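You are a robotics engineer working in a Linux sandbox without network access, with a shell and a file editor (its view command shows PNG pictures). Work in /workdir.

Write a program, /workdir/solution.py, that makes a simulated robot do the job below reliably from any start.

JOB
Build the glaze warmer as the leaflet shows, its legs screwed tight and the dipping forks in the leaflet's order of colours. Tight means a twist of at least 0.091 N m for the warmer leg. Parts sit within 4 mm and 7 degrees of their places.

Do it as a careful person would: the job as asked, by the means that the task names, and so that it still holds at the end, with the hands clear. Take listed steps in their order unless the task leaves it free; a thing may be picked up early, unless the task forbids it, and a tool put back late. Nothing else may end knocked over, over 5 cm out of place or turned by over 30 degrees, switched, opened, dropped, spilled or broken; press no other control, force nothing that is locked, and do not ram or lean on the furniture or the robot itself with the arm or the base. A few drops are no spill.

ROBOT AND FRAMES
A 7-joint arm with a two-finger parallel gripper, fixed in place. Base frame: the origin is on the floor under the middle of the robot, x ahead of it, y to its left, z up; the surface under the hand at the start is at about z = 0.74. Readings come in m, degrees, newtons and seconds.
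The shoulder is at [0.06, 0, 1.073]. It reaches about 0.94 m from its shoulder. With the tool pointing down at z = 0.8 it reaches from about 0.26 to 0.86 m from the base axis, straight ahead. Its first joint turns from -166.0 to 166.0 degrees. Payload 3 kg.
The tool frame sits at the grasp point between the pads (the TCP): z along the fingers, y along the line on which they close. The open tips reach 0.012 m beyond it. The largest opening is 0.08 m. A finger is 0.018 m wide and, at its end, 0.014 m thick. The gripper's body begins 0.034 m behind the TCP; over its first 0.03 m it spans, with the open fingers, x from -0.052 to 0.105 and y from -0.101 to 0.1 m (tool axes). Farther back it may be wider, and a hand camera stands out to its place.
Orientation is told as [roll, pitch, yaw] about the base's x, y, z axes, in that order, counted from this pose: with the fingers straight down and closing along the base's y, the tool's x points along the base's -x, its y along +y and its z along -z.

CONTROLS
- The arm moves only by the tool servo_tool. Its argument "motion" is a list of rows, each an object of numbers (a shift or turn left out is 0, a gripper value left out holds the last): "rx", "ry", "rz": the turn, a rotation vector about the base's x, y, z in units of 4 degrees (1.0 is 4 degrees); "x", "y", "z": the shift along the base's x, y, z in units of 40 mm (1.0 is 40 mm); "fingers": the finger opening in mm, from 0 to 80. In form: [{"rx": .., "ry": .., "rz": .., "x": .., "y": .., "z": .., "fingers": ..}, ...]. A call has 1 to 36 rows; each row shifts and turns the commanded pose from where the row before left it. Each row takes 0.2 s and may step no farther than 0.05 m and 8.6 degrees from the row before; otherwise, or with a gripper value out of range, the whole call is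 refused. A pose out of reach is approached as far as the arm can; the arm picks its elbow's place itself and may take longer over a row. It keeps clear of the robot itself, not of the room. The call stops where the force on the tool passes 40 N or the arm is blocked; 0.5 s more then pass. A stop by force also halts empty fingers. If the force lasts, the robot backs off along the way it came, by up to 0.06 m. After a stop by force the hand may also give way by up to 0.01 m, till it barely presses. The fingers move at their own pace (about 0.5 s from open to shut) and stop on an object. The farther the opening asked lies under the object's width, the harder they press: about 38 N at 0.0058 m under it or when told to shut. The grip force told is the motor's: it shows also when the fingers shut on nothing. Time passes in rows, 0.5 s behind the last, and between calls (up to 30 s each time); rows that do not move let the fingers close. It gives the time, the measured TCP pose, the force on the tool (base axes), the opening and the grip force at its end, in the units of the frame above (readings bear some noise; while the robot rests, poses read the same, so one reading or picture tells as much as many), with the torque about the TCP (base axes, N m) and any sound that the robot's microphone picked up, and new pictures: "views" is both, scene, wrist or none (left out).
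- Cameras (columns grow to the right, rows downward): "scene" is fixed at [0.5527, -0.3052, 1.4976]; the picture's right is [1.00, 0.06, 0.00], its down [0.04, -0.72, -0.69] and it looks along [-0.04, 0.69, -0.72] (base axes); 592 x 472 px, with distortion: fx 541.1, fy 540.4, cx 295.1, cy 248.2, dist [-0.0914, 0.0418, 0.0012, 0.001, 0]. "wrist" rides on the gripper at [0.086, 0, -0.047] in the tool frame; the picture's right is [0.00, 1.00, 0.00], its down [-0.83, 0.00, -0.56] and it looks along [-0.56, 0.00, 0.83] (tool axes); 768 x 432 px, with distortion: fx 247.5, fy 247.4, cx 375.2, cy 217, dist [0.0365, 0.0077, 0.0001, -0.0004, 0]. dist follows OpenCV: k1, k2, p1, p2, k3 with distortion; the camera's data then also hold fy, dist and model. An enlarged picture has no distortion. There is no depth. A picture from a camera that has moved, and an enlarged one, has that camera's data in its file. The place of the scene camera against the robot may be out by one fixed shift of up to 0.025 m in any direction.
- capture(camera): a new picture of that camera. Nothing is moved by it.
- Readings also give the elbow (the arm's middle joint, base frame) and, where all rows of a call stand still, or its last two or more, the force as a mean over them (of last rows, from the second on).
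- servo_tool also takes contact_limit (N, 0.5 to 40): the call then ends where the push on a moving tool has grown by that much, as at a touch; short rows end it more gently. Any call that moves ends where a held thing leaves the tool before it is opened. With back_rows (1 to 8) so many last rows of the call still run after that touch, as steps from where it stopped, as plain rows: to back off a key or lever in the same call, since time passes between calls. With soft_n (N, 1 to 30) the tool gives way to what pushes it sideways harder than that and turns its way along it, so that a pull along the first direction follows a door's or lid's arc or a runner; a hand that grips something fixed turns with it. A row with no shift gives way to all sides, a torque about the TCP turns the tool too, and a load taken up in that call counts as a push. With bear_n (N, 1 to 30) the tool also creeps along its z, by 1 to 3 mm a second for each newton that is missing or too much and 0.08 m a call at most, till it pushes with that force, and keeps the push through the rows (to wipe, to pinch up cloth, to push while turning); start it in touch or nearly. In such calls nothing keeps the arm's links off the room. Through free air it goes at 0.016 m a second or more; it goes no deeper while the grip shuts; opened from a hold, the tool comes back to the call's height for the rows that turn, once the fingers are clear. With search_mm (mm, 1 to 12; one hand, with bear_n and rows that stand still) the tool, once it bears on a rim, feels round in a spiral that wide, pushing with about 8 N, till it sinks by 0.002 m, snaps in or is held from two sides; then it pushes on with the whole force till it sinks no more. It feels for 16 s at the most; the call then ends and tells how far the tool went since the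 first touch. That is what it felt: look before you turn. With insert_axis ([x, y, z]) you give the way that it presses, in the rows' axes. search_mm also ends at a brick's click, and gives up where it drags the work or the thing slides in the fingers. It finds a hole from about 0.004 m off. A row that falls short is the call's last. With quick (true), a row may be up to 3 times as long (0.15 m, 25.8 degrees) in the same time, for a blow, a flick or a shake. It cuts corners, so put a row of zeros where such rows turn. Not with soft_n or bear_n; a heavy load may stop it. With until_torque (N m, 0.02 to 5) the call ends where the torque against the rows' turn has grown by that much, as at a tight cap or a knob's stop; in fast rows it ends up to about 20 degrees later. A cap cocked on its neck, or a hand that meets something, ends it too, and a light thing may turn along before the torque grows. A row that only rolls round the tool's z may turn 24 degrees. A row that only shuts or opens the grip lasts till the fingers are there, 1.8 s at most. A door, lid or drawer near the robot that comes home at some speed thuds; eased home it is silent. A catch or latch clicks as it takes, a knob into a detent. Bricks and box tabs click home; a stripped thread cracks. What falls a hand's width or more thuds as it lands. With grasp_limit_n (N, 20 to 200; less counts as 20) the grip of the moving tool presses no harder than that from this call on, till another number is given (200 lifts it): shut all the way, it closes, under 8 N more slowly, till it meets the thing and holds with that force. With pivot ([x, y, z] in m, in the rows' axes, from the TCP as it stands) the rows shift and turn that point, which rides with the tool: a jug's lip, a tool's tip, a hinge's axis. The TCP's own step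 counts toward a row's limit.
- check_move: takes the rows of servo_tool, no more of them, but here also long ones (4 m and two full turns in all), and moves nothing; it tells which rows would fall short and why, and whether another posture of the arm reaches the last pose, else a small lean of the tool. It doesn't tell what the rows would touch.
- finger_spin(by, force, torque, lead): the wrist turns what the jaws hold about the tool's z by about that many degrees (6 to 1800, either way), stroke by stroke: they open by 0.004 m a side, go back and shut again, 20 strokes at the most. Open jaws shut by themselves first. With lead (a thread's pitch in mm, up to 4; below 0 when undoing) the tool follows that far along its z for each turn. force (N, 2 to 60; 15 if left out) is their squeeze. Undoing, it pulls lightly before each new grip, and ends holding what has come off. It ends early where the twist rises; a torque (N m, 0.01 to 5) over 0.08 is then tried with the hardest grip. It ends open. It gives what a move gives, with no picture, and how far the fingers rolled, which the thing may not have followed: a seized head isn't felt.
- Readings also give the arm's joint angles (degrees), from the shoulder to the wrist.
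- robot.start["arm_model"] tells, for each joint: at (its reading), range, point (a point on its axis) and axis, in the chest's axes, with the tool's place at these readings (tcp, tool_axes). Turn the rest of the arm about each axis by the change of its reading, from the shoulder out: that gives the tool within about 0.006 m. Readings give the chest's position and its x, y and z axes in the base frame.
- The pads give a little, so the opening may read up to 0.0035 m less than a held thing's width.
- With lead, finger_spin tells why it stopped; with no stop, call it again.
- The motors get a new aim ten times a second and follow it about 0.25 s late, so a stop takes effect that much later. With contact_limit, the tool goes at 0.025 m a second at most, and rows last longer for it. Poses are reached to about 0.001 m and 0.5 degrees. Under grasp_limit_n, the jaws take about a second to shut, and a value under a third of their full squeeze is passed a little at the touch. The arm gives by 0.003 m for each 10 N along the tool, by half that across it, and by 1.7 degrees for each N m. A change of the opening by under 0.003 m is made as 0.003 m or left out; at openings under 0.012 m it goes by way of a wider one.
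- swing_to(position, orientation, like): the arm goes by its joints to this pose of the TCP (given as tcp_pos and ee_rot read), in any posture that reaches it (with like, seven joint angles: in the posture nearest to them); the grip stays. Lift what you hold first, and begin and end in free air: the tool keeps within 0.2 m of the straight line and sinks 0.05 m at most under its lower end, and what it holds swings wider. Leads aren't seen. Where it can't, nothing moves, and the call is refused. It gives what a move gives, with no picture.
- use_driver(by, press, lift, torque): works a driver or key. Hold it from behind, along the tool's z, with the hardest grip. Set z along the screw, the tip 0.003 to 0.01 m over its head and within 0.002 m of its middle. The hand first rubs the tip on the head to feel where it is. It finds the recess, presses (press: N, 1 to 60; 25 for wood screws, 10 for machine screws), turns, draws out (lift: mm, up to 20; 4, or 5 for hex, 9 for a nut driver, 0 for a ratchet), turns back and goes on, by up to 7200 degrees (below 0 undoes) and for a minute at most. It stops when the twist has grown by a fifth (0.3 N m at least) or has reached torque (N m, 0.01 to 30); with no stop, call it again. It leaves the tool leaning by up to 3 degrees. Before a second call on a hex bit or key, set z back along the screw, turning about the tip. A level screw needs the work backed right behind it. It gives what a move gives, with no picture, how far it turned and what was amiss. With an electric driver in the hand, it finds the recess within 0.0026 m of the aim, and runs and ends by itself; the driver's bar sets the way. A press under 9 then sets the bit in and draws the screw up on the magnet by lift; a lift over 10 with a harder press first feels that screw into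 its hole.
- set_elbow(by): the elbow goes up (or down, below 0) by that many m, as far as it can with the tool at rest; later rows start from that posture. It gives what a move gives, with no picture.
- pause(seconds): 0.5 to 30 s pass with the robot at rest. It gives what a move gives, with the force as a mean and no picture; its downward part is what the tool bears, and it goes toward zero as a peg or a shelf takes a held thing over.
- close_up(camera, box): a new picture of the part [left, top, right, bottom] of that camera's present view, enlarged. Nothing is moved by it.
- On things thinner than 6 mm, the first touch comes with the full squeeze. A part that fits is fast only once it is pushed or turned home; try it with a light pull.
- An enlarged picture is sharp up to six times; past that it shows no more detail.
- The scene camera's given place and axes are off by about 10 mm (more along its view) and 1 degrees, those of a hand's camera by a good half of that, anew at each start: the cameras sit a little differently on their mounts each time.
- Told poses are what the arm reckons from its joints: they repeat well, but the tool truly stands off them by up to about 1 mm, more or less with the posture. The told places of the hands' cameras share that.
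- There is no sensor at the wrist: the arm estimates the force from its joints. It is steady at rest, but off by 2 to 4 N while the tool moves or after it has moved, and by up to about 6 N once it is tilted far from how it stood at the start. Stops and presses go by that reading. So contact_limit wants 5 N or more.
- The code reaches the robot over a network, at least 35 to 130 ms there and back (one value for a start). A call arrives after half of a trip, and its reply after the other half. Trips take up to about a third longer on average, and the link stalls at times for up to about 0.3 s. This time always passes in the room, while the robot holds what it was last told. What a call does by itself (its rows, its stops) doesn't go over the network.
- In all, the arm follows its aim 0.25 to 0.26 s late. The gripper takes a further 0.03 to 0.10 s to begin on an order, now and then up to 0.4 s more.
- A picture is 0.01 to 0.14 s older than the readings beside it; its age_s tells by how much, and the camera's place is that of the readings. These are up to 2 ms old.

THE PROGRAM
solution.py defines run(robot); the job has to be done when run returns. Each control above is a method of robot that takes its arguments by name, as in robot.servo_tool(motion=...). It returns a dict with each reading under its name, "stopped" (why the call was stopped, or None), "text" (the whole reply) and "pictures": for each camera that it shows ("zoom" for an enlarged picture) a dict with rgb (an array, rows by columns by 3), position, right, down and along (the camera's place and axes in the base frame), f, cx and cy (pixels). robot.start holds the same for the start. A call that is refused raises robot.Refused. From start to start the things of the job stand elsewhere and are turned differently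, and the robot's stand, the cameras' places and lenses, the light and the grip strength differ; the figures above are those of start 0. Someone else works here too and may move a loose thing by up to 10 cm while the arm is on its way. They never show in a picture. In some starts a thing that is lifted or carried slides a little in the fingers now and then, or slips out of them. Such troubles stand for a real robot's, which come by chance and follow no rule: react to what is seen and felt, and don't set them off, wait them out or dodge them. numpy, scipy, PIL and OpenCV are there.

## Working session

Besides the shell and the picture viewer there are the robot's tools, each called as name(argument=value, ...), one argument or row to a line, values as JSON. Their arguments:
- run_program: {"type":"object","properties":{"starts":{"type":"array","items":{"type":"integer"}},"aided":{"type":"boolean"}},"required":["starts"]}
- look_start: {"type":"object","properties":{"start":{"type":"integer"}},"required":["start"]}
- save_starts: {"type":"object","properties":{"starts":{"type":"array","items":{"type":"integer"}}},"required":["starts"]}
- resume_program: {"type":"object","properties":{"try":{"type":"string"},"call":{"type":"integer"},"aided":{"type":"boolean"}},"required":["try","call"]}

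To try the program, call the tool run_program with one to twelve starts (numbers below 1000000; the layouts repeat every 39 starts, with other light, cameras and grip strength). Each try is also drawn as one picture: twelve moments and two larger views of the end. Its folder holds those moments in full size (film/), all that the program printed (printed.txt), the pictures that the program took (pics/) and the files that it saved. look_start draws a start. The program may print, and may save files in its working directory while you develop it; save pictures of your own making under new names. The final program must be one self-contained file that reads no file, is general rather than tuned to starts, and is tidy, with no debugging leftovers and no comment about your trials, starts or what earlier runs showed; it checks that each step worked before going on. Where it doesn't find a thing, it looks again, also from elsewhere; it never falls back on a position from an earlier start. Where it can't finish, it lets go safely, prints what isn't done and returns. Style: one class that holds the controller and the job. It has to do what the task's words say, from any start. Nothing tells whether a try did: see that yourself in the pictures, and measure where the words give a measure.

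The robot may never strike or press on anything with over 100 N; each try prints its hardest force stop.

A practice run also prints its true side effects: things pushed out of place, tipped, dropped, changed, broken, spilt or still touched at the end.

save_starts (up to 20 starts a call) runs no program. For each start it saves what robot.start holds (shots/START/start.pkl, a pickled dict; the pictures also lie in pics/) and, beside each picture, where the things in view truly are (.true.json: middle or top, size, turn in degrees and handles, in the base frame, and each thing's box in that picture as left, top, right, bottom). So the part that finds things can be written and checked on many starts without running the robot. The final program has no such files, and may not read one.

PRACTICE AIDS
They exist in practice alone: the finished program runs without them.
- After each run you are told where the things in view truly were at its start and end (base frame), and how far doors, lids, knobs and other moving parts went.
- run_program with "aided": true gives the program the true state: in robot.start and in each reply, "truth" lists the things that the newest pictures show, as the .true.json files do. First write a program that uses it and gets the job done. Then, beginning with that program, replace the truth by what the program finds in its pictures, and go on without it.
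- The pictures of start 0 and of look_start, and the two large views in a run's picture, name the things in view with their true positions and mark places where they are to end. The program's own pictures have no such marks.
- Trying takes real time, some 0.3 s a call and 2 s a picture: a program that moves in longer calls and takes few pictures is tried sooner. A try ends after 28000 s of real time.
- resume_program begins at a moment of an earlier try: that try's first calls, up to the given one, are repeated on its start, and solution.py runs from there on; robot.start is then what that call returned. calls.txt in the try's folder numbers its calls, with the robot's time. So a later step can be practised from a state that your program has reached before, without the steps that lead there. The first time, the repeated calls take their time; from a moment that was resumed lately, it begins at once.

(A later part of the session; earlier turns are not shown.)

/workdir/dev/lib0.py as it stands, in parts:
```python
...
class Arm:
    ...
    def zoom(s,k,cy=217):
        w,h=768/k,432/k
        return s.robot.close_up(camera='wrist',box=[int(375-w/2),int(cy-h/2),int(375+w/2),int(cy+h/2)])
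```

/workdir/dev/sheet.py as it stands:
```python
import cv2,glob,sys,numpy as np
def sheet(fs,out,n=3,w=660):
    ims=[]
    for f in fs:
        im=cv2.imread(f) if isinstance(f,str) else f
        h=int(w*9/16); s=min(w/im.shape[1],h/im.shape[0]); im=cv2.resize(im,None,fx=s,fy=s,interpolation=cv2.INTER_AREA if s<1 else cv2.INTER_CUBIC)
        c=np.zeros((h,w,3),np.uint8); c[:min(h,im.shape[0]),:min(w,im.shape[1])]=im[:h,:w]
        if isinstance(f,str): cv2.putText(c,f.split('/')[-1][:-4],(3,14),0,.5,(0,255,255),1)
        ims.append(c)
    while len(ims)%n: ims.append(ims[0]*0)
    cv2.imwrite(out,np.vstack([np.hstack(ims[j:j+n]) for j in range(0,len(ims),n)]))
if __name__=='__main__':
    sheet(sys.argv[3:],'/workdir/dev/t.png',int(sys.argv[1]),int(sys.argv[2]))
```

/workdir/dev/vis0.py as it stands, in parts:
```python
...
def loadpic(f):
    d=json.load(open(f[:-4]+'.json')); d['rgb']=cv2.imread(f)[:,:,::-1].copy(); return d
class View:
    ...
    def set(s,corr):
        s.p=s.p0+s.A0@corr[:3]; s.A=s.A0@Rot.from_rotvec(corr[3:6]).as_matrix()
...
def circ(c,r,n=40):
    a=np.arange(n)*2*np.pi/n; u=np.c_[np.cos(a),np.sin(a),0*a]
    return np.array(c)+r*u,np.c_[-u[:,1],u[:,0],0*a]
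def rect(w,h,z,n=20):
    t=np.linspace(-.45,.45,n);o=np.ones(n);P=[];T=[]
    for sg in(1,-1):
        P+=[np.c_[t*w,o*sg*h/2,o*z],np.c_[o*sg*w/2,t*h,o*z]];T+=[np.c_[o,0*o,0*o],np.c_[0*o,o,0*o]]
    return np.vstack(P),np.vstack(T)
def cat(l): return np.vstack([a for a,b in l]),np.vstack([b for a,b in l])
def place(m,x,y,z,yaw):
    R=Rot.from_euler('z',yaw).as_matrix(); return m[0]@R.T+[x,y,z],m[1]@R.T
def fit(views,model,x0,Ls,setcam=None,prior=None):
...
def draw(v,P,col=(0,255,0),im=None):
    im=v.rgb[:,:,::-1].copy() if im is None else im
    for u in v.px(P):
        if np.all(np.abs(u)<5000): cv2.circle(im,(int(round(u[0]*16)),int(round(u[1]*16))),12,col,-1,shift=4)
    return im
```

run_program(
  starts=[0,1,3,7,9,24],
  aided=true,
)

```text
start 0: the program ran to its end; ended at 68 s after 49 calls; force stops 0; side effects: none; picture: runs/008_start0/film.png
truly, at the start (base frame, m): warmer base middle [0.499, 0.315, 0.758], turned -45.0 degrees; candle holder middle [0.382, 0.467, 0.759], turned -45.0 degrees; tealight middle [0.247, 0.596, 0.758], turned 162.0 degrees; wind screen middle [0.304, 0.683, 0.766], turned 21.0 degrees; top plate middle [0.419, 0.593, 0.766], turned -45.0 degrees; glaze pot middle [0.795, 0.229, 0.775], turned -35.0 degrees; glaze pot lid middle [0.651, 0.349, 0.765], turned 73.0 degrees; dip cup middle [0.652, 0.195, 0.767], turned -74.0 degrees; dip cup middle [0.746, 0.124, 0.767], turned -45.0 degrees; blue dipping fork middle [0.666, 0.069, 0.811], turned -45.0 degrees; green dipping fork middle [0.603, 0.133, 0.811], turned -45.0 degrees; yellow dipping fork middle [0.698, 0.037, 0.811], turned -45.0 degrees; pink dipping fork middle [0.635, 0.101, 0.811], turned -45.0 degrees; warmer leg middle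 [0.221, 0.514, 0.798], turned -45.0 degrees; warmer leg middle [0.253, 0.483, 0.798], turned -45.0 degrees; warmer leg middle [0.285, 0.451, 0.798], turned -45.0 degrees
truly, at the end (base frame, m): warmer base middle [0.499, 0.315, 0.758], turned -45.0 degrees; candle holder middle [0.382, 0.467, 0.759], turned -45.0 degrees; tealight middle [0.247, 0.596, 0.758], turned 162.0 degrees; wind screen middle [0.304, 0.683, 0.766], turned 21.0 degrees; top plate middle [0.419, 0.593, 0.766], turned -45.0 degrees; glaze pot middle [0.795, 0.229, 0.775], turned -35.0 degrees; glaze pot lid middle [0.651, 0.349, 0.765], turned 73.0 degrees; dip cup middle [0.652, 0.195, 0.767], turned -74.0 degrees; dip cup middle [0.746, 0.124, 0.767], turned -45.0 degrees; blue dipping fork middle [0.666, 0.069, 0.811], turned -45.0 degrees; green dipping fork middle [0.603, 0.133, 0.811], turned -45.0 degrees; yellow dipping fork middle [0.698, 0.037, 0.811], turned -45.0 degrees; pink dipping fork middle [0.635, 0.101, 0.811], turned -45.0 degrees; warmer leg middle [0.221, 0.514, 0.798], turned -45.0 degrees; warmer leg middle [0.253, 0.483, 0.798], turned -45.0 degrees; warmer leg middle [0.285, 0.451, 0.798], turned -45.0 degrees
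0.6 -0.2  0.2] [-0.2 -5.2 45.2] None [1.7, 1.9, -0.9] 0.0801
move [0.4615 0.3413 0.9786] [  0.  10. -35.] -> [ 0.3  0.4 -0.1] [  0.   10.  -35.3] None [0.7, -0.1, 0.6] 0.0801
move [0.5365 0.2887 0.9786] [  0.  10. 145.] -> [-0.9 -0.1  0.6] [  0.3   9.9 145.5] None [1.8, 0.7, -0.2] 0.0801
move [0.301 0.513 1.026] [ 0.  0. 45.] -> [-0.8 -0.2 -0.9] [-0.3  0.3 44.4] None [0.6, -0.2, -0.7] 0.0801
move [0.499 0.315 1.026] [ 0.  0. 45.] -> [-0.2 -0.1  0.5] [ 0.2  0.  45.2] None [-0.9, 1.3, -0.4] 0.0801
move [0.697 0.117 1.026] [ 0.  0. 45.] -> [ 0.3  0.6 -0.4] [ 0.3  0.1 45.2] None [-0.6, 0.5, -0.8] 0.0801
move [0.499 0.315 1.006] [  0. -25.  45.] -> [-0.1  0.2 -0.9] [ -0.1 -25.1  44.5] None [-0.2, 0.7, -1.7] 0.0801
move [0.364  0.449  0.9259] [ 0. 10. 45.] -> [-0.3 -0.1  0.9] [-0.4  9.9 45.1] None [1.6, 1.3, -0.7] 0.0801
move [0.2884 0.467  0.8996] [  0. -15.   0.] -> [ 0.8 -0.4 -0.5] [  0.4 -15.1   0. ] None [0.3, 1.6, -1.6] 0.0801
move [0.229  0.578  0.9249] [ 0. 10. 45.] -> [-1.   0.8  0.3] [ 0.  10.2 45. ] None [-0.6, 0.0, -0.5] 0.0801
move [0.1534 0.596  0.8986] [  0. -15.   0.] -> [-0.  -0.6 -0.4] [ -0.2 -15.2  -0.1] None [-0.4, 0.8, -0.8] 0.0801
move [0.286  0.665  0.9329] [ 0. 10. 45.] -> [-1.  -0.1  0.5] [ 0.3 10.1 45.6] None [0.9, 0.6, 0.1] 0.0801
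move [0.2104 0.683  0.9066] [  0. -15.   0.] -> [ 0.3 -0.4 -0.7] [  0.2 -15.1  -0.4] None [1.1, 0.2, -1.1] 0.0801
move [0.777  0.211  0.9419] [ 0. 10. 45.] -> [-0.3  0.4  1.6] [ 0.1  9.9 45.2] None [1.5, 0.9, -1.0] 0.0801
move [0.7014 0.229  0.9156] [  0. -15.   0.] -> [-0.   0.  -0.7] [  0.1 -15.1  -0.2] None [1.5, -0.6, -1.7] 0.0801
move [0.633  0.331  0.9319] [ 0. 10. 45.] -> [ 0.1  0.5 -0.3] [-0.2 10.3 45.1] None [0.9, 0.1, 1.2] 0.0801
move [0.5574 0.349  0.9056] [  0. -15.   0.] -> [ 0.1 -0.1  0.1] [  0.1 -15.   -0.4] None [-0.6, -0.6, -1.4] 0.0801
move [0.634  0.177  0.9339] [ 0. 10. 45.] -> [-0.1 -1.1 -0.2] [ 0.1  9.8 45.2] None [-0.3, 2.4, -1.6] 0.0801
move [0.5584 0.195  0.9076] [  0. -15.   0.] -> [-0.   0.4 -0.1] [ -0.1 -14.8   0.1] None [0.8, 0.2, -1.5] 0.0801
move [0.585  0.115  0.9779] [ 0. 10. 45.] -> [ 0.9 -0.  -0.2] [ 0.  10.  45.3] None [-0.8, 2.6, -0.5] 0.0801
move [0.5094 0.133  0.9516] [  0. -15.   0.] -> [-1.1  0.8 -0.3] [  0.1 -15.1  -0.4] None [0.5, -0.1, -1.0] 0.0801
move [0.267  0.433  0.9649] [ 0. 10. 45.] -> [ 0.6 -0.5  0.5] [ 0.  10.3 45.2] None [0.0, 0.3, -0.9] 0.0801
move [0.1914 0.451  0.9386] [  0. -15.   0.] -> [ 0.4  0.5 -0.1] [  0.4 -15.3  -0.1] None [1.1, 0.9, 0.0] 0.0801

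start 1: the program ran to its end; ended at 23 s after 17 calls; force stops 0; side effects: none; picture: runs/008_start1/film.png
truly, at the start (base frame, m): warmer base middle [0.481, 0.389, 0.758], turned 132.0 degrees; candle holder middle [0.296, 0.723, 0.759], turned 1.0 degrees; tealight middle [0.305, 0.616, 0.758], turned -64.0 degrees; wind screen middle [0.234, 0.668, 0.766], turned -147.0 degrees; top plate middle [0.419, 0.663, 0.766], turned -45.0 degrees; glaze pot middle [0.748, 0.37, 0.775], turned -53.0 degrees; glaze pot lid middle [0.614, 0.506, 0.765], turned -70.0 degrees; dip cup middle [0.674, 0.244, 0.767], turned -121.0 degrees; dip cup middle [0.844, 0.228, 0.767], turned 160.0 degrees; blue dipping fork middle [0.666, 0.14, 0.811], turned -45.0 degrees; green dipping fork middle [0.603, 0.203, 0.811], turned -45.0 degrees; yellow dipping fork middle [0.698, 0.108, 0.811], turned -45.0 degrees; pink dipping fork middle [0.635, 0.171, 0.811], turned -45.0 degrees; warmer leg middle [0.221, 0.585, 0.798], turned -45.0 degrees; warmer leg middle [0.253, 0.553, 0.798], turned -45.0 degrees; warmer leg middle [0.285, 0.521, 0.798], turned -45.0 degrees
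truly, at the end (base frame, m): warmer base middle [0.481, 0.389, 0.758], turned 132.0 degrees; candle holder middle [0.296, 0.723, 0.759], turned 1.0 degrees; tealight middle [0.305, 0.616, 0.758], turned -64.0 degrees; wind screen middle [0.234, 0.668, 0.766], turned -147.0 degrees; top plate middle [0.419, 0.663, 0.766], turned -45.0 degrees; glaze pot middle [0.748, 0.37, 0.775], turned -53.0 degrees; glaze pot lid middle [0.614, 0.506, 0.765], turned -70.0 degrees; dip cup middle [0.674, 0.244, 0.767], turned -121.0 degrees; dip cup middle [0.844, 0.228, 0.767], turned 160.0 degrees; green dipping fork middle [0.603, 0.203, 0.811], turned -45.0 degrees; warmer leg middle [0.221, 0.585, 0.798], turned -45.0 degrees; warmer leg middle [0.253, 0.553, 0.798], turned -45.0 degrees; warmer leg middle [0.285, 0.521, 0.798], turned -45.0 degrees; warmer leg middle [0.316, 0.49, 0.798], turned -45.0 degrees; beech work board middle [0.537, 0.424, 0.745], turned -45.0 degrees; leg block middle [0.269, 0.537, 0.758], turned -45.0 degrees
move [0.5041 0.4098 0.9615] [ 0. 30. 42.] -> [-0.2 -0.9 -0.8] [ 0.1 30.1 42. ] None [-0.6, 2.6, 1.1] 0.0801
move [0.426  0.3395 0.9284] [ 0. -5. 42.] -> [-0.7  0.6  0.4] [ 0.1 -5.2 41.9] None [0.3, 1.5, 0.7] 0.0801
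move [0.4449 0.4172 0.9786] [  0.  10. -38.] -> [ 0.3 -0.4 -1. ] [ -0.5   9.9 -38.2] None [0.0, 2.9, -1.2] 0.0801
move [0.5171 0.3608 0.9786] [  0.  10. 142.] -> [-1.4  1.  -0.5] [  0.3  10.2 142.4] None [-0.6, 1.7, -0.2] 0.0801
move [0.2936 0.5971 1.026 ] [ 0.  0. 42.] -> [-0.7 -0.3 -0.2] [ 0.   0.  41.8] None [-0.5, 1.9, 0.3] 0.0801
move [0.481 0.389 1.026] [ 0.  0. 42.] -> [ 0.6 -0.4 -0.8] [ 0.2  0.1 42. ] None [-0.2, 1.1, -1.3] 0.0801
move [0.6684 0.1809 1.026 ] [ 0.  0. 42.] -> [-0.2 -0.5 -0.1] [-0.1 -0.1 42.1] None [-1.4, 3.4, -0.4] 0.0801
move [0.481 0.389 1.006] [  0. -25.  42.] -> [0.4 0.7 0.6] [ -0.1 -25.   41.9] None [-1.0, 0.7, -1.6] 0.0801

start 3: the program ran to its end; ended at 23 s after 17 calls; force stops 0; side effects: none; picture: runs/008_start3/film.png
truly, at the start (base frame, m): warmer base middle [0.534, 0.35, 0.758], turned -45.0 degrees; candle holder middle [0.383, 0.549, 0.759], turned -11.0 degrees; tealight middle [0.322, 0.588, 0.758], turned -36.0 degrees; wind screen middle [0.343, 0.719, 0.766], turned -73.0 degrees; top plate middle [0.454, 0.628, 0.766], turned -45.0 degrees; glaze pot middle [0.838, 0.251, 0.775], turned -45.0 degrees; glaze pot lid middle [0.655, 0.464, 0.765], turned 66.0 degrees; dip cup middle [0.689, 0.238, 0.767], turned -102.0 degrees; dip cup middle [0.781, 0.159, 0.767], turned -45.0 degrees; blue dipping fork middle [0.702, 0.104, 0.811], turned -45.0 degrees; green dipping fork middle [0.638, 0.168, 0.811], turned -45.0 degrees; yellow dipping fork middle [0.734, 0.072, 0.811], turned -45.0 degrees; pink dipping fork middle [0.67, 0.136, 0.811], turned -45.0 degrees; warmer leg middle [0.256, 0.55, 0.798], turned -45.0 degrees; warmer leg middle [0.288, 0.518, 0.798], turned -45.0 degrees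; warmer leg middle [0.32, 0.486, 0.798], turned -45.0 degrees
truly, at the end (base frame, m): warmer base middle [0.534, 0.35, 0.758], turned -45.0 degrees; candle holder middle [0.383, 0.549, 0.759], turned -11.0 degrees; tealight middle [0.322, 0.588, 0.758], turned -36.0 degrees; wind screen middle [0.343, 0.719, 0.766], turned -73.0 degrees; top plate middle [0.454, 0.628, 0.766], turned -45.0 degrees; glaze pot middle [0.838, 0.251, 0.775], turned -45.0 degrees; glaze pot lid middle [0.655, 0.464, 0.765], turned 66.0 degrees; dip cup middle [0.689, 0.238, 0.767], turned -102.0 degrees; dip cup middle [0.781, 0.159, 0.767], turned -45.0 degrees; blue dipping fork middle [0.702, 0.104, 0.811], turned -45.0 degrees; green dipping fork middle [0.638, 0.168, 0.811], turned -45.0 degrees; yellow dipping fork middle [0.734, 0.072, 0.811], turned -45.0 degrees; pink dipping fork middle [0.67, 0.136, 0.811], turned -45.0 degrees; warmer leg middle [0.256, 0.55, 0.798], turned -45.0 degrees; warmer leg middle [0.288, 0.518, 0.798], turned -45.0 degrees; warmer leg middle [0.32, 0.486, 0.798], turned -45.0 degrees
move [0.556  0.372  0.9615] [ 0. 30. 45.] -> [ 0.5 -0.2  0.8] [ 0.3 30.1 45.1] None [0.4, -0.8, 1.3] 0.0799
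move [0.4816 0.2976 0.9284] [ 0. -5. 45.] -> [ 0.2  0.6 -0.8] [-0.2 -5.3 45.1] None [0.6, 0.6, 0.5] 0.0799
move [0.4965 0.3763 0.9786] [  0.  10. -35.] -> [-0.6  0.1 -0.4] [ -0.1  10.  -35.2] None [-0.2, -1.5, 0.1] 0.0799
move [0.5715 0.3237 0.9786] [  0.  10. 145.] -> [-0.  -0.2 -0.3] [  0.   10.2 145.2] None [-0.8, -0.1, 0.2] 0.0799
move [0.336 0.548 1.026] [ 0.  0. 45.] -> [ 0.5 -0.4 -0.1] [-0.1  0.2 44.3] None [-0.2, -0.5, -0.3] 0.0799
move [0.534 0.35  1.026] [ 0.  0. 45.] -> [ 0.6 -0.2 -0.2] [ 0.3  0.1 45.3] None [-0.6, 0.5, 0.9] 0.0799
move [0.732 0.152 1.026] [ 0.  0. 45.] -> [-1.  -0.7 -0.2] [ 0.2 -0.3 45.3] None [-0.1, 0.0, 1.2] 0.0799
move [0.534 0.35  1.006] [  0. -25.  45.] -> [ 0.6  0.2 -0.1] [ -0.4 -25.   44.7] None [0.7, 0.1, 0.5] 0.0799

start 7: the program ran to its end; ended at 25 s after 17 calls; force stops 0; side effects: none; picture: runs/008_start7/film.png
truly, at the start (base frame, m): warmer base middle [0.625, 0.02, 0.758], turned -90.0 degrees; candle holder middle [0.66, 0.22, 0.759], turned -179.0 degrees; tealight middle [0.65, 0.288, 0.758], turned -90.0 degrees; wind screen middle [0.65, 0.385, 0.766], turned -111.0 degrees; top plate middle [0.765, 0.273, 0.766], turned -90.0 degrees; glaze pot middle [0.788, -0.25, 0.775], turned -117.0 degrees; glaze pot lid middle [0.761, 0.101, 0.765], turned -154.0 degrees; dip cup middle [0.665, -0.19, 0.767], turned -90.0 degrees; dip cup middle [0.665, -0.29, 0.767], turned -90.0 degrees; blue dipping fork middle [0.57, -0.272, 0.811], turned -90.0 degrees; green dipping fork middle [0.57, -0.182, 0.811], turned -90.0 degrees; yellow dipping fork middle [0.57, -0.317, 0.811], turned -90.0 degrees; pink dipping fork middle [0.57, -0.227, 0.811], turned -90.0 degrees; warmer leg middle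 [0.57, 0.358, 0.798], turned -90.0 degrees; warmer leg middle [0.57, 0.313, 0.798], turned -90.0 degrees; warmer leg middle [0.57, 0.268, 0.798], turned -90.0 degrees
truly, at the end (base frame, m): warmer base middle [0.625, 0.02, 0.758], turned -90.0 degrees; candle holder middle [0.66, 0.22, 0.759], turned -179.0 degrees; tealight middle [0.65, 0.288, 0.758], turned -90.0 degrees; wind screen middle [0.65, 0.385, 0.766], turned -111.0 degrees; top plate middle [0.765, 0.273, 0.766], turned -90.0 degrees; glaze pot middle [0.788, -0.25, 0.775], turned -117.0 degrees; glaze pot lid middle [0.761, 0.101, 0.765], turned -154.0 degrees; dip cup middle [0.665, -0.19, 0.767], turned -90.0 degrees; dip cup middle [0.665, -0.29, 0.767], turned -90.0 degrees; blue dipping fork middle [0.57, -0.272, 0.811], turned -90.0 degrees; green dipping fork middle [0.57, -0.182, 0.811], turned -90.0 degrees; yellow dipping fork middle [0.57, -0.317, 0.811], turned -90.0 degrees; pink dipping fork middle [0.57, -0.227, 0.811], turned -90.0 degrees; warmer leg middle [0.57, 0.358, 0.798], turned -90.0 degrees; warmer leg middle [0.57, 0.313, 0.798], turned -90.0 degrees; warmer leg middle [0.57, 0.268, 0.798], turned -90.0 degrees
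move [0.6561 0.02   0.9615] [ 0. 30.  0.] -> [ 0.2 -0.2 -0.2] [ 0.  30.  -0.1] None [0.3, 0.6, 0.8] 0.08
move [0.551  0.02   0.9284] [ 0. -5.  0.] -> [-0.1  0.4 -0.5] [ 0.1 -4.9 -0.2] None [2.2, -0.7, -0.9] 0.08
move [0.6171 0.0651 0.9786] [  0.  10. -80.] -> [ 0.4 -0.7 -0.4] [ -0.3   9.9 -79.5] None [0.1, -1.0, -0.4] 0.08
move [ 0.6329 -0.0251  0.9786] [  0.  10. 100.] -> [ 0.4 -0.   0.3] [  0.4  10.1 100.1] None [0.5, 0.3, 0.5] 0.08
move [0.625 0.3   1.026] [0. 0. 0.] -> [ 0.  -0.5  0.1] [ 0.  -0.2 -0.8] None [0.5, -0.7, 0.0] 0.08
move [0.625 0.02  1.026] [0. 0. 0.] -> [-0.5  0.1 -0.6] [0.1 0.1 0.3] None [1.0, 0.8, -0.5] 0.08
move [ 0.625 -0.26   1.026] [0. 0. 0.] -> [0.1 0.  0.7] [-0.1  0.1  0.2] None [0.5, 0.8, 0.3] 0.08
move [0.625 0.02  1.006] [  0. -25.   0.] -> [0.2 0.8 0.2] [  0.1 -25.2  -0.3] None [0.4, 0.3, 0.4] 0.08

start 9: the program ran to its end; ended at 25 s after 17 calls; force stops 0; side effects: none; picture: runs/008_start9/film.png
truly, at the start (base frame, m): warmer base middle [0.472, 0.415, 0.758], turned 135.0 degrees; candle holder middle [0.257, 0.753, 0.759], turned -45.0 degrees; tealight middle [0.32, 0.803, 0.758], turned 130.0 degrees; wind screen middle [0.308, 0.684, 0.766], turned -12.0 degrees; top plate middle [0.421, 0.739, 0.766], turned -47.0 degrees; glaze pot middle [0.822, 0.351, 0.775], turned 36.0 degrees; glaze pot lid middle [0.59, 0.583, 0.765], turned 140.0 degrees; dip cup middle [0.675, 0.326, 0.767], turned -47.0 degrees; dip cup middle [0.734, 0.261, 0.767], turned -47.0 degrees; blue dipping fork middle [0.653, 0.208, 0.811], turned -47.0 degrees; green dipping fork middle [0.591, 0.274, 0.811], turned -47.0 degrees; yellow dipping fork middle [0.684, 0.176, 0.811], turned -47.0 degrees; pink dipping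 fork middle [0.622, 0.241, 0.811], turned -47.0 degrees; warmer leg middle [0.221, 0.667, 0.798], turned -47.0 degrees; warmer leg middle [0.252, 0.634, 0.798], turned -47.0 degrees; warmer leg middle [0.283, 0.601, 0.798], turned -47.0 degrees
truly, at the end (base frame, m): warmer base middle [0.472, 0.415, 0.758], turned 135.0 degrees; candle holder middle [0.257, 0.753, 0.759], turned -45.0 degrees; tealight middle [0.32, 0.803, 0.758], turned 130.0 degrees; wind screen middle [0.308, 0.684, 0.766], turned -12.0 degrees; top plate middle [0.421, 0.739, 0.766], turned -47.0 degrees; glaze pot middle [0.822, 0.351, 0.775], turned 36.0 degrees; glaze pot lid middle [0.59, 0.583, 0.765], turned 140.0 degrees; dip cup middle [0.675, 0.326, 0.767], turned -47.0 degrees; dip cup middle [0.734, 0.261, 0.767], turned -47.0 degrees; blue dipping fork middle [0.653, 0.208, 0.811], turned -47.0 degrees; green dipping fork middle [0.591, 0.274, 0.811], turned -47.0 degrees; yellow dipping fork middle [0.684, 0.176, 0.811], turned -47.0 degrees; pink dipping fork middle [0.622, 0.241, 0.811], turned -47.0 degrees; warmer leg middle [0.252, 0.634, 0.798], turned -47.0 degrees; warmer leg middle [0.283, 0.601, 0.798], turned -47.0 degrees; warmer leg middle [0.314, 0.569, 0.798], turned -47.0 degrees
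move [0.494  0.437  0.9615] [ 0. 30. 45.] -> [-0.5 -1.1 -0.5] [-0.1 30.  44.9] None [-0.3, -2.7, -0.3] 0.0801
move [0.4196 0.3626 0.9284] [ 0. -5. 45.] -> [ 0.7 -0.3  0.9] [-0.1 -5.2 45. ] None [-0.1, 1.4, 0.3] 0.0801
move [0.4345 0.4413 0.9786] [  0.  10. -35.] -> [-0.1  1.1 -1.1] [ -0.2  10.3 -35.3] None [0.3, -0.6, 1.0] 0.0801
move [0.5095 0.3887 0.9786] [  0.  10. 145.] -> [ 0.8  0.7 -1.1] [  0.3  10.  145.7] None [2.2, 0.7, -0.9] 0.0801
move [0.274 0.613 1.026] [ 0.  0. 45.] -> [-0.3  0.6  1.2] [-0.1  0.  44.7] None [0.1, -1.3, -0.8] 0.0801
move [0.472 0.415 1.026] [ 0.  0. 45.] -> [-0.4 -0.4  0.1] [ 0.3  0.  45. ] None [-1.7, 0.8, -0.9] 0.0801
move [0.67  0.217 1.026] [ 0.  0. 45.] -> [ 0.   1.4 -0.1] [-0.2  0.1 45.1] None [-2.5, -0.6, -0.7] 0.0801
move [0.472 0.415 1.006] [  0. -25.  45.] -> [-0.5 -0.4  1. ] [  0.4 -25.   44.8] None [-1.2, -0.7, 1.0] 0.0801

start 24: the program ran to its end; ended at 24 s after 17 calls; force stops 0; side effects: none; picture: runs/008_start24/film.png
truly, at the start (base frame, m): warmer base middle [0.392, 0.421, 0.758], turned -45.0 degrees; candle holder middle [0.276, 0.573, 0.759], turned -45.0 degrees; tealight middle [0.219, 0.608, 0.758], turned -9.0 degrees; wind screen middle [0.146, 0.732, 0.766], turned 173.0 degrees; top plate middle [0.313, 0.699, 0.766], turned -45.0 degrees; glaze pot middle [0.696, 0.322, 0.775], turned -45.0 degrees; glaze pot lid middle [0.508, 0.501, 0.765], turned 41.0 degrees; dip cup middle [0.552, 0.307, 0.767], turned 179.0 degrees; dip cup middle [0.675, 0.218, 0.767], turned -158.0 degrees; blue dipping fork middle [0.56, 0.175, 0.811], turned -45.0 degrees; green dipping fork middle [0.497, 0.239, 0.811], turned -45.0 degrees; yellow dipping fork middle [0.592, 0.143, 0.811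], turned -45.0 degrees; pink dipping fork middle [0.529, 0.207, 0.811], turned -45.0 degrees; warmer leg middle [0.115, 0.62, 0.798], turned -45.0 degrees; warmer leg middle [0.147, 0.589, 0.798], turned -45.0 degrees; warmer leg middle [0.179, 0.557, 0.798], turned -45.0 degrees
truly, at the end (base frame, m): warmer base middle [0.392, 0.421, 0.758], turned -45.0 degrees; candle holder middle [0.276, 0.573, 0.759], turned -45.0 degrees; tealight middle [0.219, 0.608, 0.758], turned -9.0 degrees; wind screen middle [0.146, 0.732, 0.766], turned 173.0 degrees; top plate middle [0.313, 0.699, 0.766], turned -45.0 degrees; glaze pot middle [0.696, 0.322, 0.775], turned -45.0 degrees; glaze pot lid middle [0.508, 0.501, 0.765], turned 41.0 degrees; dip cup middle [0.552, 0.307, 0.767], turned 179.0 degrees; dip cup middle [0.675, 0.218, 0.767], turned -158.0 degrees; blue dipping fork middle [0.56, 0.175, 0.811], turned -45.0 degrees; green dipping fork middle [0.497, 0.239, 0.811], turned -45.0 degrees; yellow dipping fork middle [0.592, 0.143, 0.811], turned -45.0 degrees; pink dipping fork middle [0.529, 0.207, 0.811], turned -45.0 degrees; warmer leg middle [0.115, 0.62, 0.798], turned -45.0 degrees; warmer leg middle [0.147, 0.589, 0.798], turned -45.0 degrees; warmer leg middle [0.179, 0.557, 0.798], turned -45.0 degrees
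move [0.414  0.443  0.9615] [ 0. 30. 45.] -> [-0.1 -0.2 -0.8] [ 0.3 30.3 44.9] None [-1.4, -0.5, 1.4] 0.08
move [0.3396 0.3686 0.9284] [ 0. -5. 45.] -> [-0.1  0.7  0.1] [-0.4 -5.2 45.2] None [-0.1, 0.5, 2.3] 0.08
move [0.3545 0.4473 0.9786] [  0.  10. -35.] -> [-1.2  0.   1. ] [  0.    9.9 -35.1] None [0.0, -1.1, 1.3] 0.08
move [0.4295 0.3947 0.9786] [  0.  10. 145.] -> [-0.  -0.9  0.9] [ -0.2   9.8 145.1] None [-1.3, 0.4, 1.7] 0.08
move [0.194 0.619 1.026] [ 0.  0. 45.] -> [-0.   1.  -0.3] [ 0.   0.1 44.6] None [0.3, -1.1, 1.2] 0.08
move [0.392 0.421 1.026] [ 0.  0. 45.] -> [ 0.6 -1.2 -0.1] [ 0.4  0.  45.1] None [-0.8, 0.4, 1.0] 0.08
move [0.59  0.223 1.026] [ 0.  0. 45.] -> [ 0.2  0.9 -0.5] [-0.2  0.1 45.2] None [-0.8, 0.0, 0.6] 0.08
move [0.392 0.421 1.006] [  0. -25.  45.] -> [ 0.4 -1.3  0.4] [  0.2 -25.2  45.2] None [-1.7, 0.4, 0.5] 0.08
```

```bash
cd /workdir; python3 - <<'E'
import sys,glob; sys.path.insert(0,'dev')
from sheet import sheet
fs=[]
for s in (1,3,9,24):
    f=sorted(glob.glob(f'runs/008_start{s}/pics/*zoom.png')); fs+=f[4:8]
sheet(fs,'dev/t.png',4,500)
f=sorted(glob.glob(f'runs/008_start0/pics/*zoom.png'))
sheet(f[8:],'dev/t2.png',4,500)
E
```

```text
(no output)
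```

View /workdir/dev/t.png

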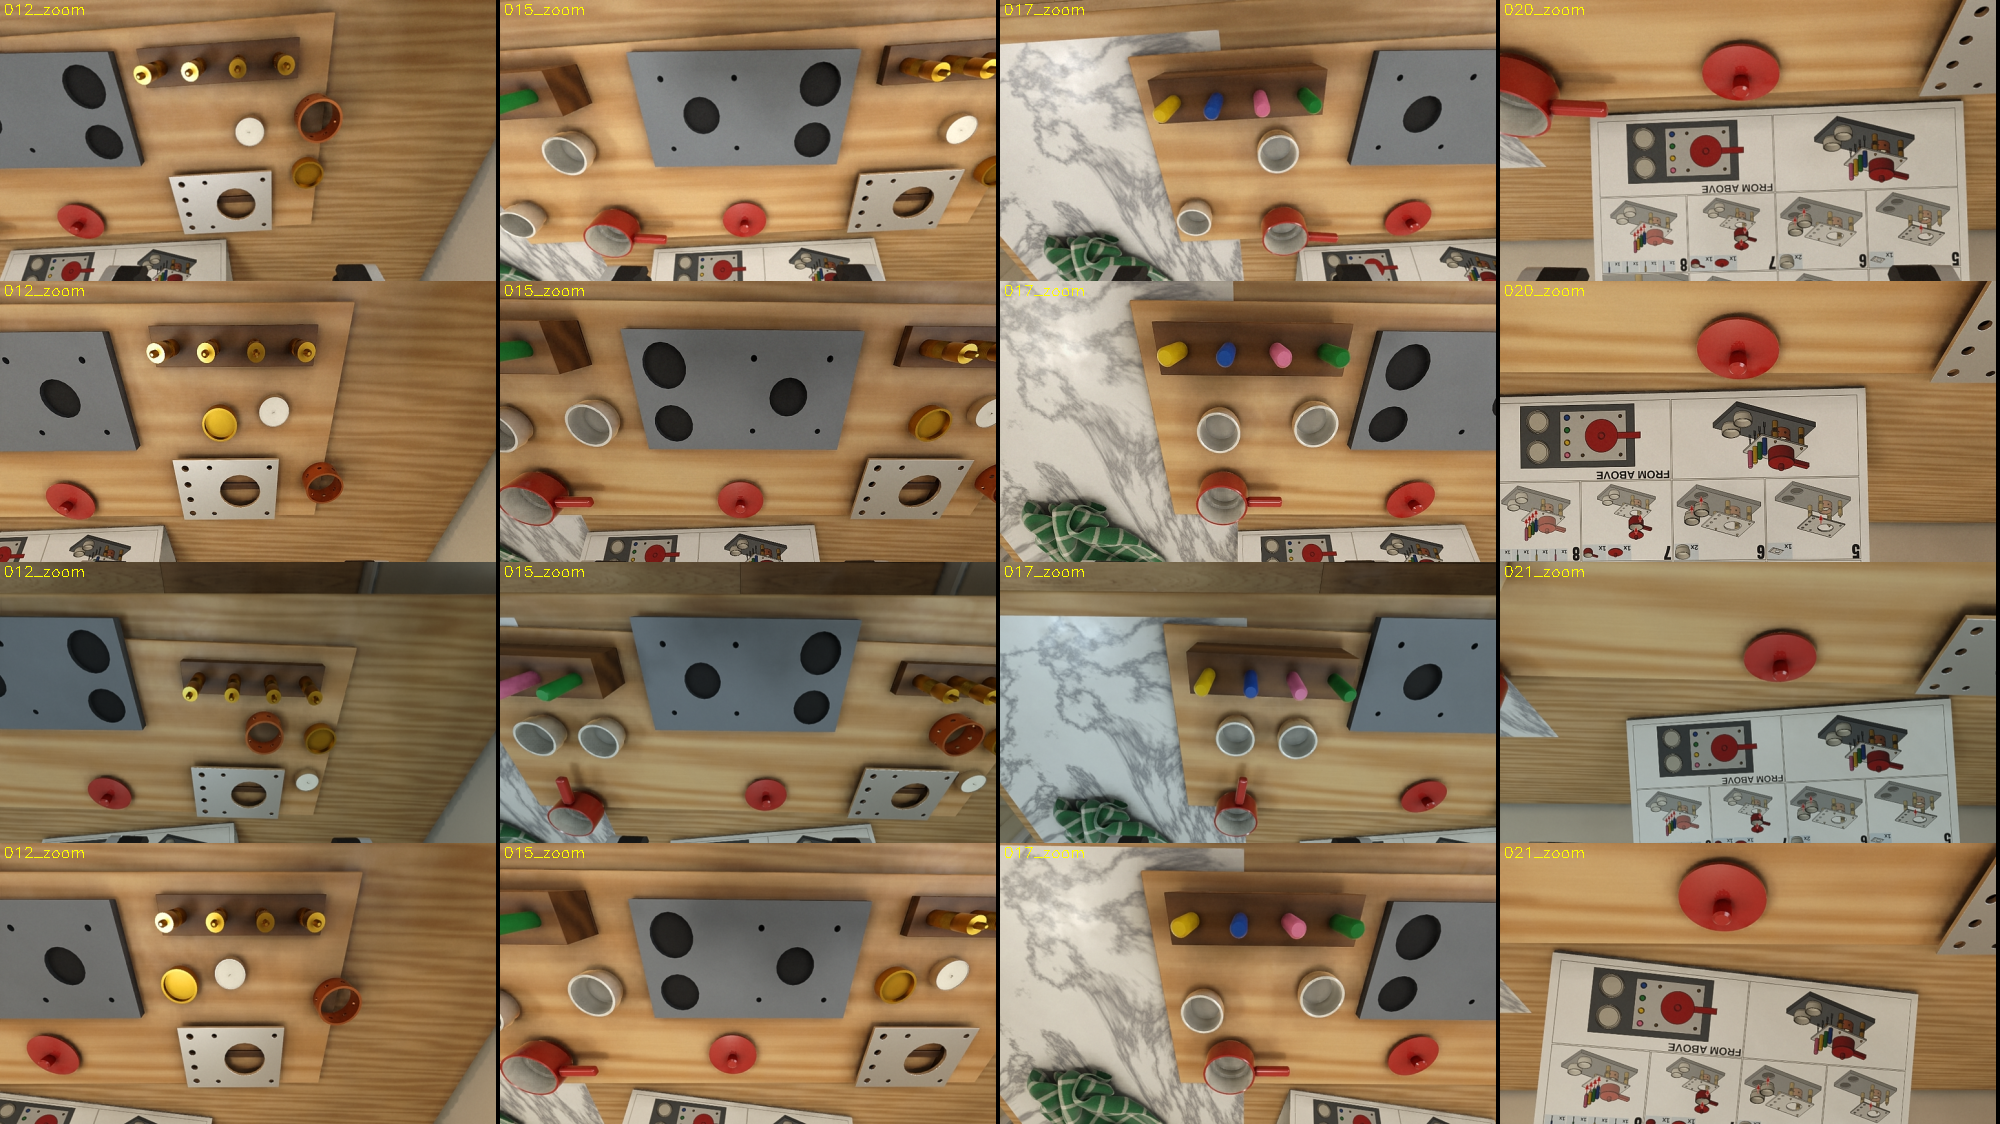

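View /workdir/dev/t2.png

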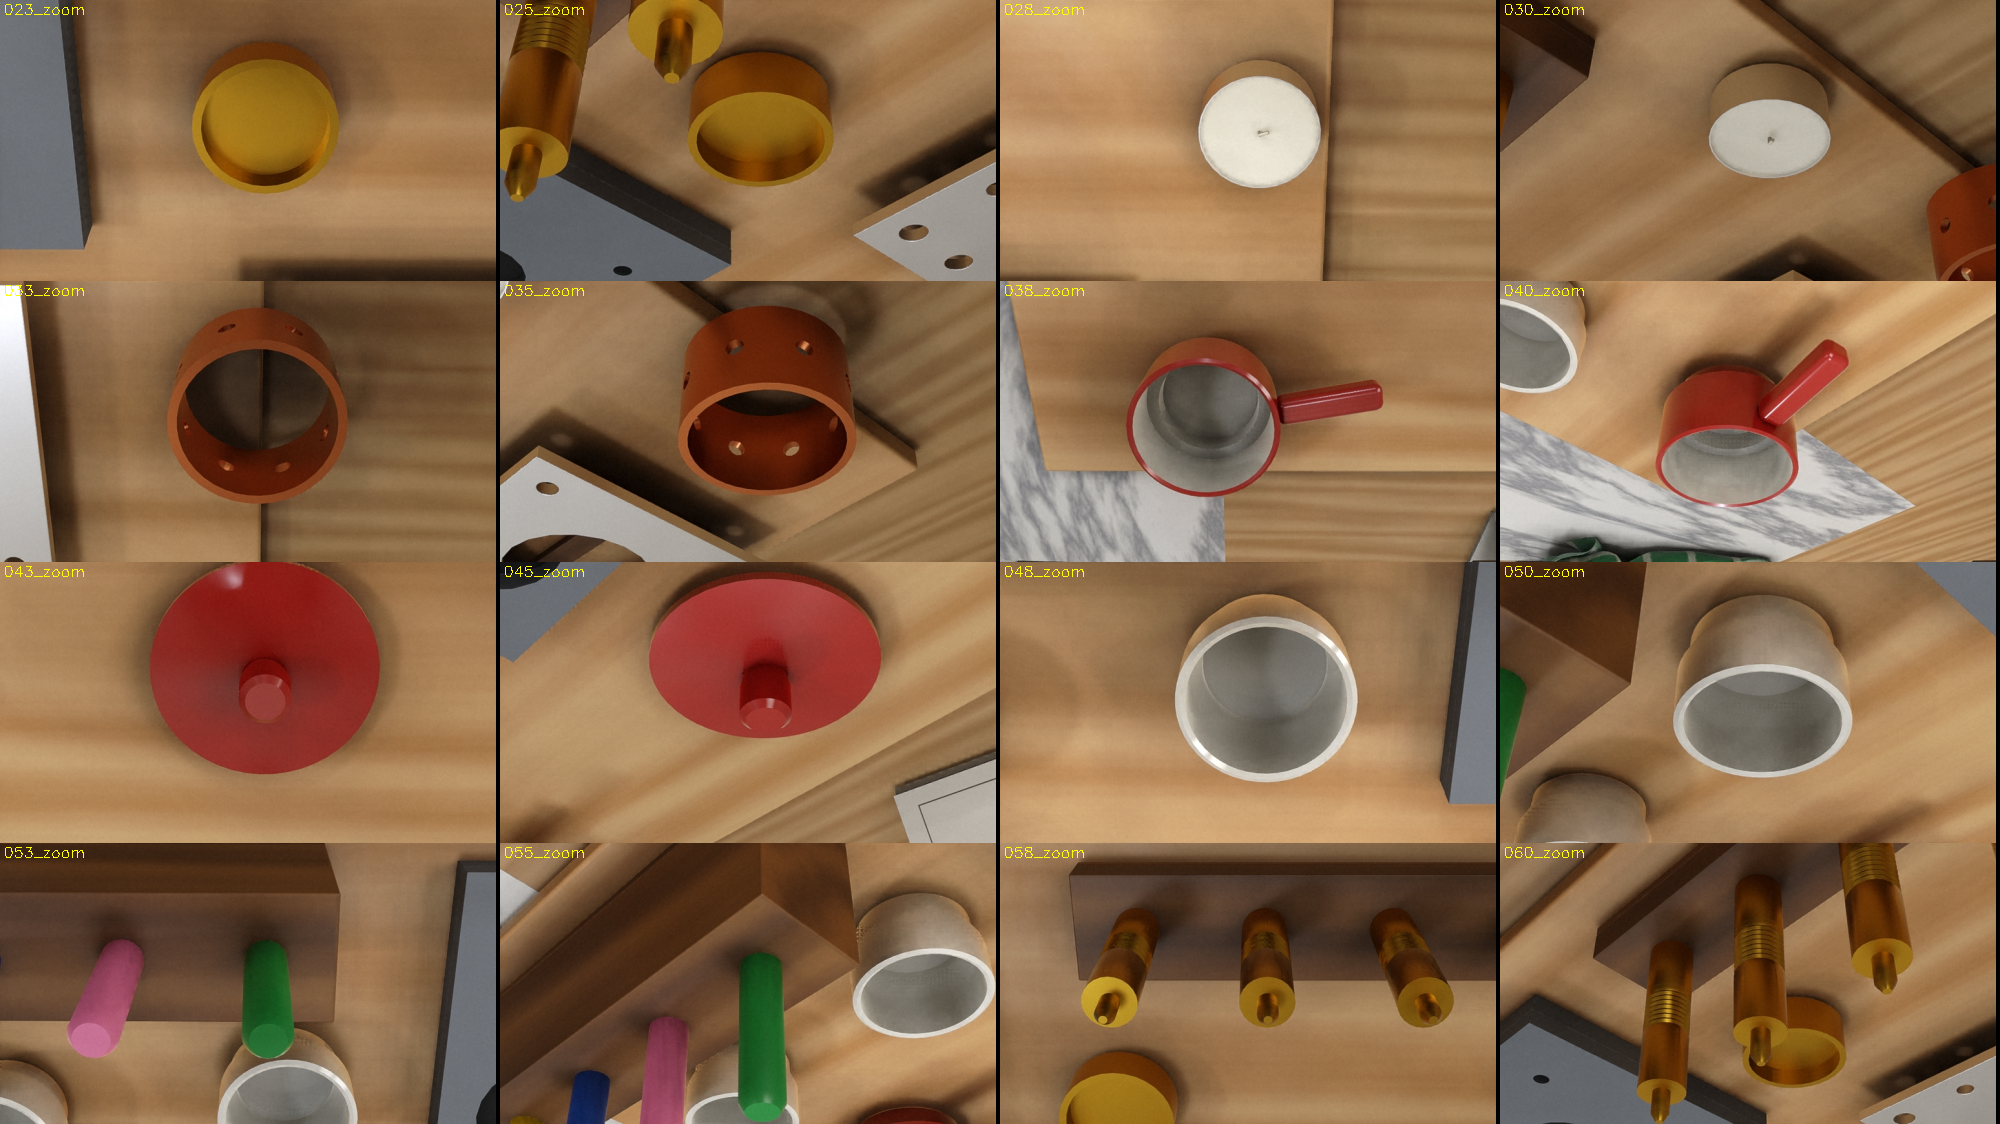

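```bash
cd /workdir/dev; cat > m3.py <<'E'
from vis0 import *
from sheet import sheet
np.set_printoptions(suppress=True,precision=2,linewidth=150)
D='/workdir/runs/008_start0/pics/'
fs=sorted(glob.glob(D+'*zoom.png'))
V=[View(loadpic(f)) for f in fs[:4]]
def base(g):
    cx,h,rh,rc,ux,uy,ru=g
    return cat([circ([cx,0,0],rc)]+[circ([cx+a*h,b*h,0],rh,16) for a in(-1,1) for b in(-1,1)]+[circ([ux,b*uy,0],ru) for b in(-1,1)]+[rect(.26,.14,0)])
g0=np.array([-.055,.043,.0033,.0229,.09,.034,.0242])
def sc(x):
    for v in V: v.set(x[4:10])
x,r=fit(V,lambda x,v:place(base(g0),*x[:4]),[.499,.315,.766,-np.pi/4,0,0,0,0,0,0],[30,25,15,8,6,4,3,3],sc)
print(x*1000,np.median(np.abs(r))); corr=x[4:10]; np.save('corr0.npy',corr)
ims=[]
def arc(c,r,v,kind):
    if kind=='all': return circ(c,r,60)
    a0=np.arctan2(*(v.p[:2]-c0)[::-1])+(np.pi if kind=='far' else 0); a=a0+np.linspace(-1,1,30); u=np.c_[np.cos(a),np.sin(a),0*a]
    return np.array(c)+r*u,np.c_[-u[:,1],u[:,0],0*a]
for k,(name,c0,rings) in enumerate([('holder',[.382,.467],[(22.5,18,'all'),(19.7,18,'all'),(22.5,0,'near'),(19.7,8,'far')]),('tea',[.247,.596],[(19,15,'all'),(19,0,'near')]),('screen',[.304,.683],[(27,32,'all'),(24,32,'all'),(27,0,'near')]),
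   ('pot',[.816,.214],[(37.5,50,'all'),(34.5,50,'all'),(37.5,12,'near')]),('lid',[.651,.349],[(37,9,'all'),(6,31,'all')]),('cup',[.652,.195],[(27,34,'all'),(23.7,34,'all'),(23.5,0,'near')]),('fork',[.603,.133],[(5.5,115,'all'),(7,61,'near')]),('leg',[.285,.451],[(8,76,'all'),(8,16,'near'),(1.5,87,'all')])]):
    W=[View(loadpic(f),corr) for f in fs[8+2*k:10+2*k]]; c0=np.array(c0)-[.001,.0013]
    g=np.array([[a/1000,b/1000] for a,b,_ in rings]).ravel()
    m=lambda y,v:cat([arc([y[0],y[1],.7495+y[3+2*i]],y[2+2*i],v,rings[i][2]) for i in range(len(rings))])
    y,r=fit(W,lambda y,v:m(np.r_[y[:2],g+np.tile([0,y[2]],len(rings))],v),np.r_[c0,0],[7,6,5,4])
    y,r=fit(W,m,np.r_[y[:2],g+np.tile([0,y[2]],len(rings))],[6,5,4,3,3],prior=lambda y:(y[2:]-g)*100); print(name,y*1000,np.median(np.abs(r)))
    ims+=[draw(v,m(y,v)[0]) for v in W]
sheet(ims,'t.png',4,500)
V2=[View(loadpic(f'/workdir/runs/005_start0/pics/{i:03d}_zoom.png'),corr) for i in (17,19)]
def plate(g):
    cx,h,rh,rc,ux,u1,u2,ru,w,hh=g
    return cat([circ([cx,0,0],rc)]+[circ([cx+a*h,b*h,0],rh,16) for a in(-1,1) for b in(-1,1)]+[circ([ux,b,0],ru,16) for b in(-u2,-u1,u1,u2)]+[rect(w,hh,0)])
g1=[-.019,.043,.004,.031,.061,.014,.042,.005,.15,.112]
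p,r=fit(V2,lambda y,v:place(plate(y[4:]),*y[:4]),np.r_[.418,.592,.7685,-np.pi/4,g1],[10,8,8,5,5,3,2]);print(p*1000,np.median(np.abs(r)))
E
python3 m3.py; python3 sheet.py 2 768 ../runs/008_start0/pics/0{19,20}_*.png ../runs/004_start0/pics/001_zoom.png; cp t.png t2.png; python3 m3.py >/dev/null; ls ../runs/008_start0/pics | tr '\n' ' ' | cut -c1-600
```

```text
[ 497.81  313.29  766.24 -780.86   -4.59    4.98   -3.76   -5.9    -2.75   -2.91] 0.23370866118371386
holder [381.22 465.66  22.47  18.28  19.7   18.33  22.49   1.81  19.5   10.6 ] 0.35635970242683085
tea [247.32 595.22  18.87  16.1   18.86   1.01] 0.1762102167892909
screen [305.45 682.05  27.16  31.49  24.24  31.53  27.01  -1.04] 0.2258381093269424
pot [816.83 213.12  37.43  48.84  34.65  48.78  39.7   14.92] 0.37107149129410877
lid [650.28 348.05  37.12   8.55   6.04  30.8 ] 0.15915197618861132
cup [651.21 193.98  27.12  33.79  24.    33.78  23.76   1.3 ] 0.14117917677951763
fork [601.92 131.46   5.06 115.48   7.08  62.7 ] 0.3503399821932003
leg [284.57 450.26   8.    76.38   7.99  16.15   1.23  87.49] 0.14086486112497817
[ 418.29  591.75  768.28 -782.08  -18.69   43.1     3.85   30.81   59.55   14.02   42.05    5.2   150.47  112.09] 0.5047932402106452
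000_scene.json 000_scene.png 000_wrist.json 000_wrist.png 002_zoom.json 002_zoom.png 004_zoom.json 004_zoom.png 007_zoom.json 007_zoom.png 010_zoom.json 010_zoom.png 012_zoom.json 012_zoom.png 015_zoom.json 015_zoom.png 017_zoom.json 017_zoom.png 019_wrist.json 019_wrist.png 020_zoom.json 020_zoom.png 023_zoom.json 023_zoom.png 025_zoom.json 025_zoom.png 028_zoom.json 028_zoom.png 030_zoom.json 030_zoom.png 033_zoom.json 033_zoom.png 035_zoom.json 035_zoom.png 038_zoom.json 038_zoom.png 040_zoom.json 040_zoom.png 043_zoom.json 043_zoom.png 045_zoom.json 045_zoom.png 048_zoom.json 048_zoom.png 
```

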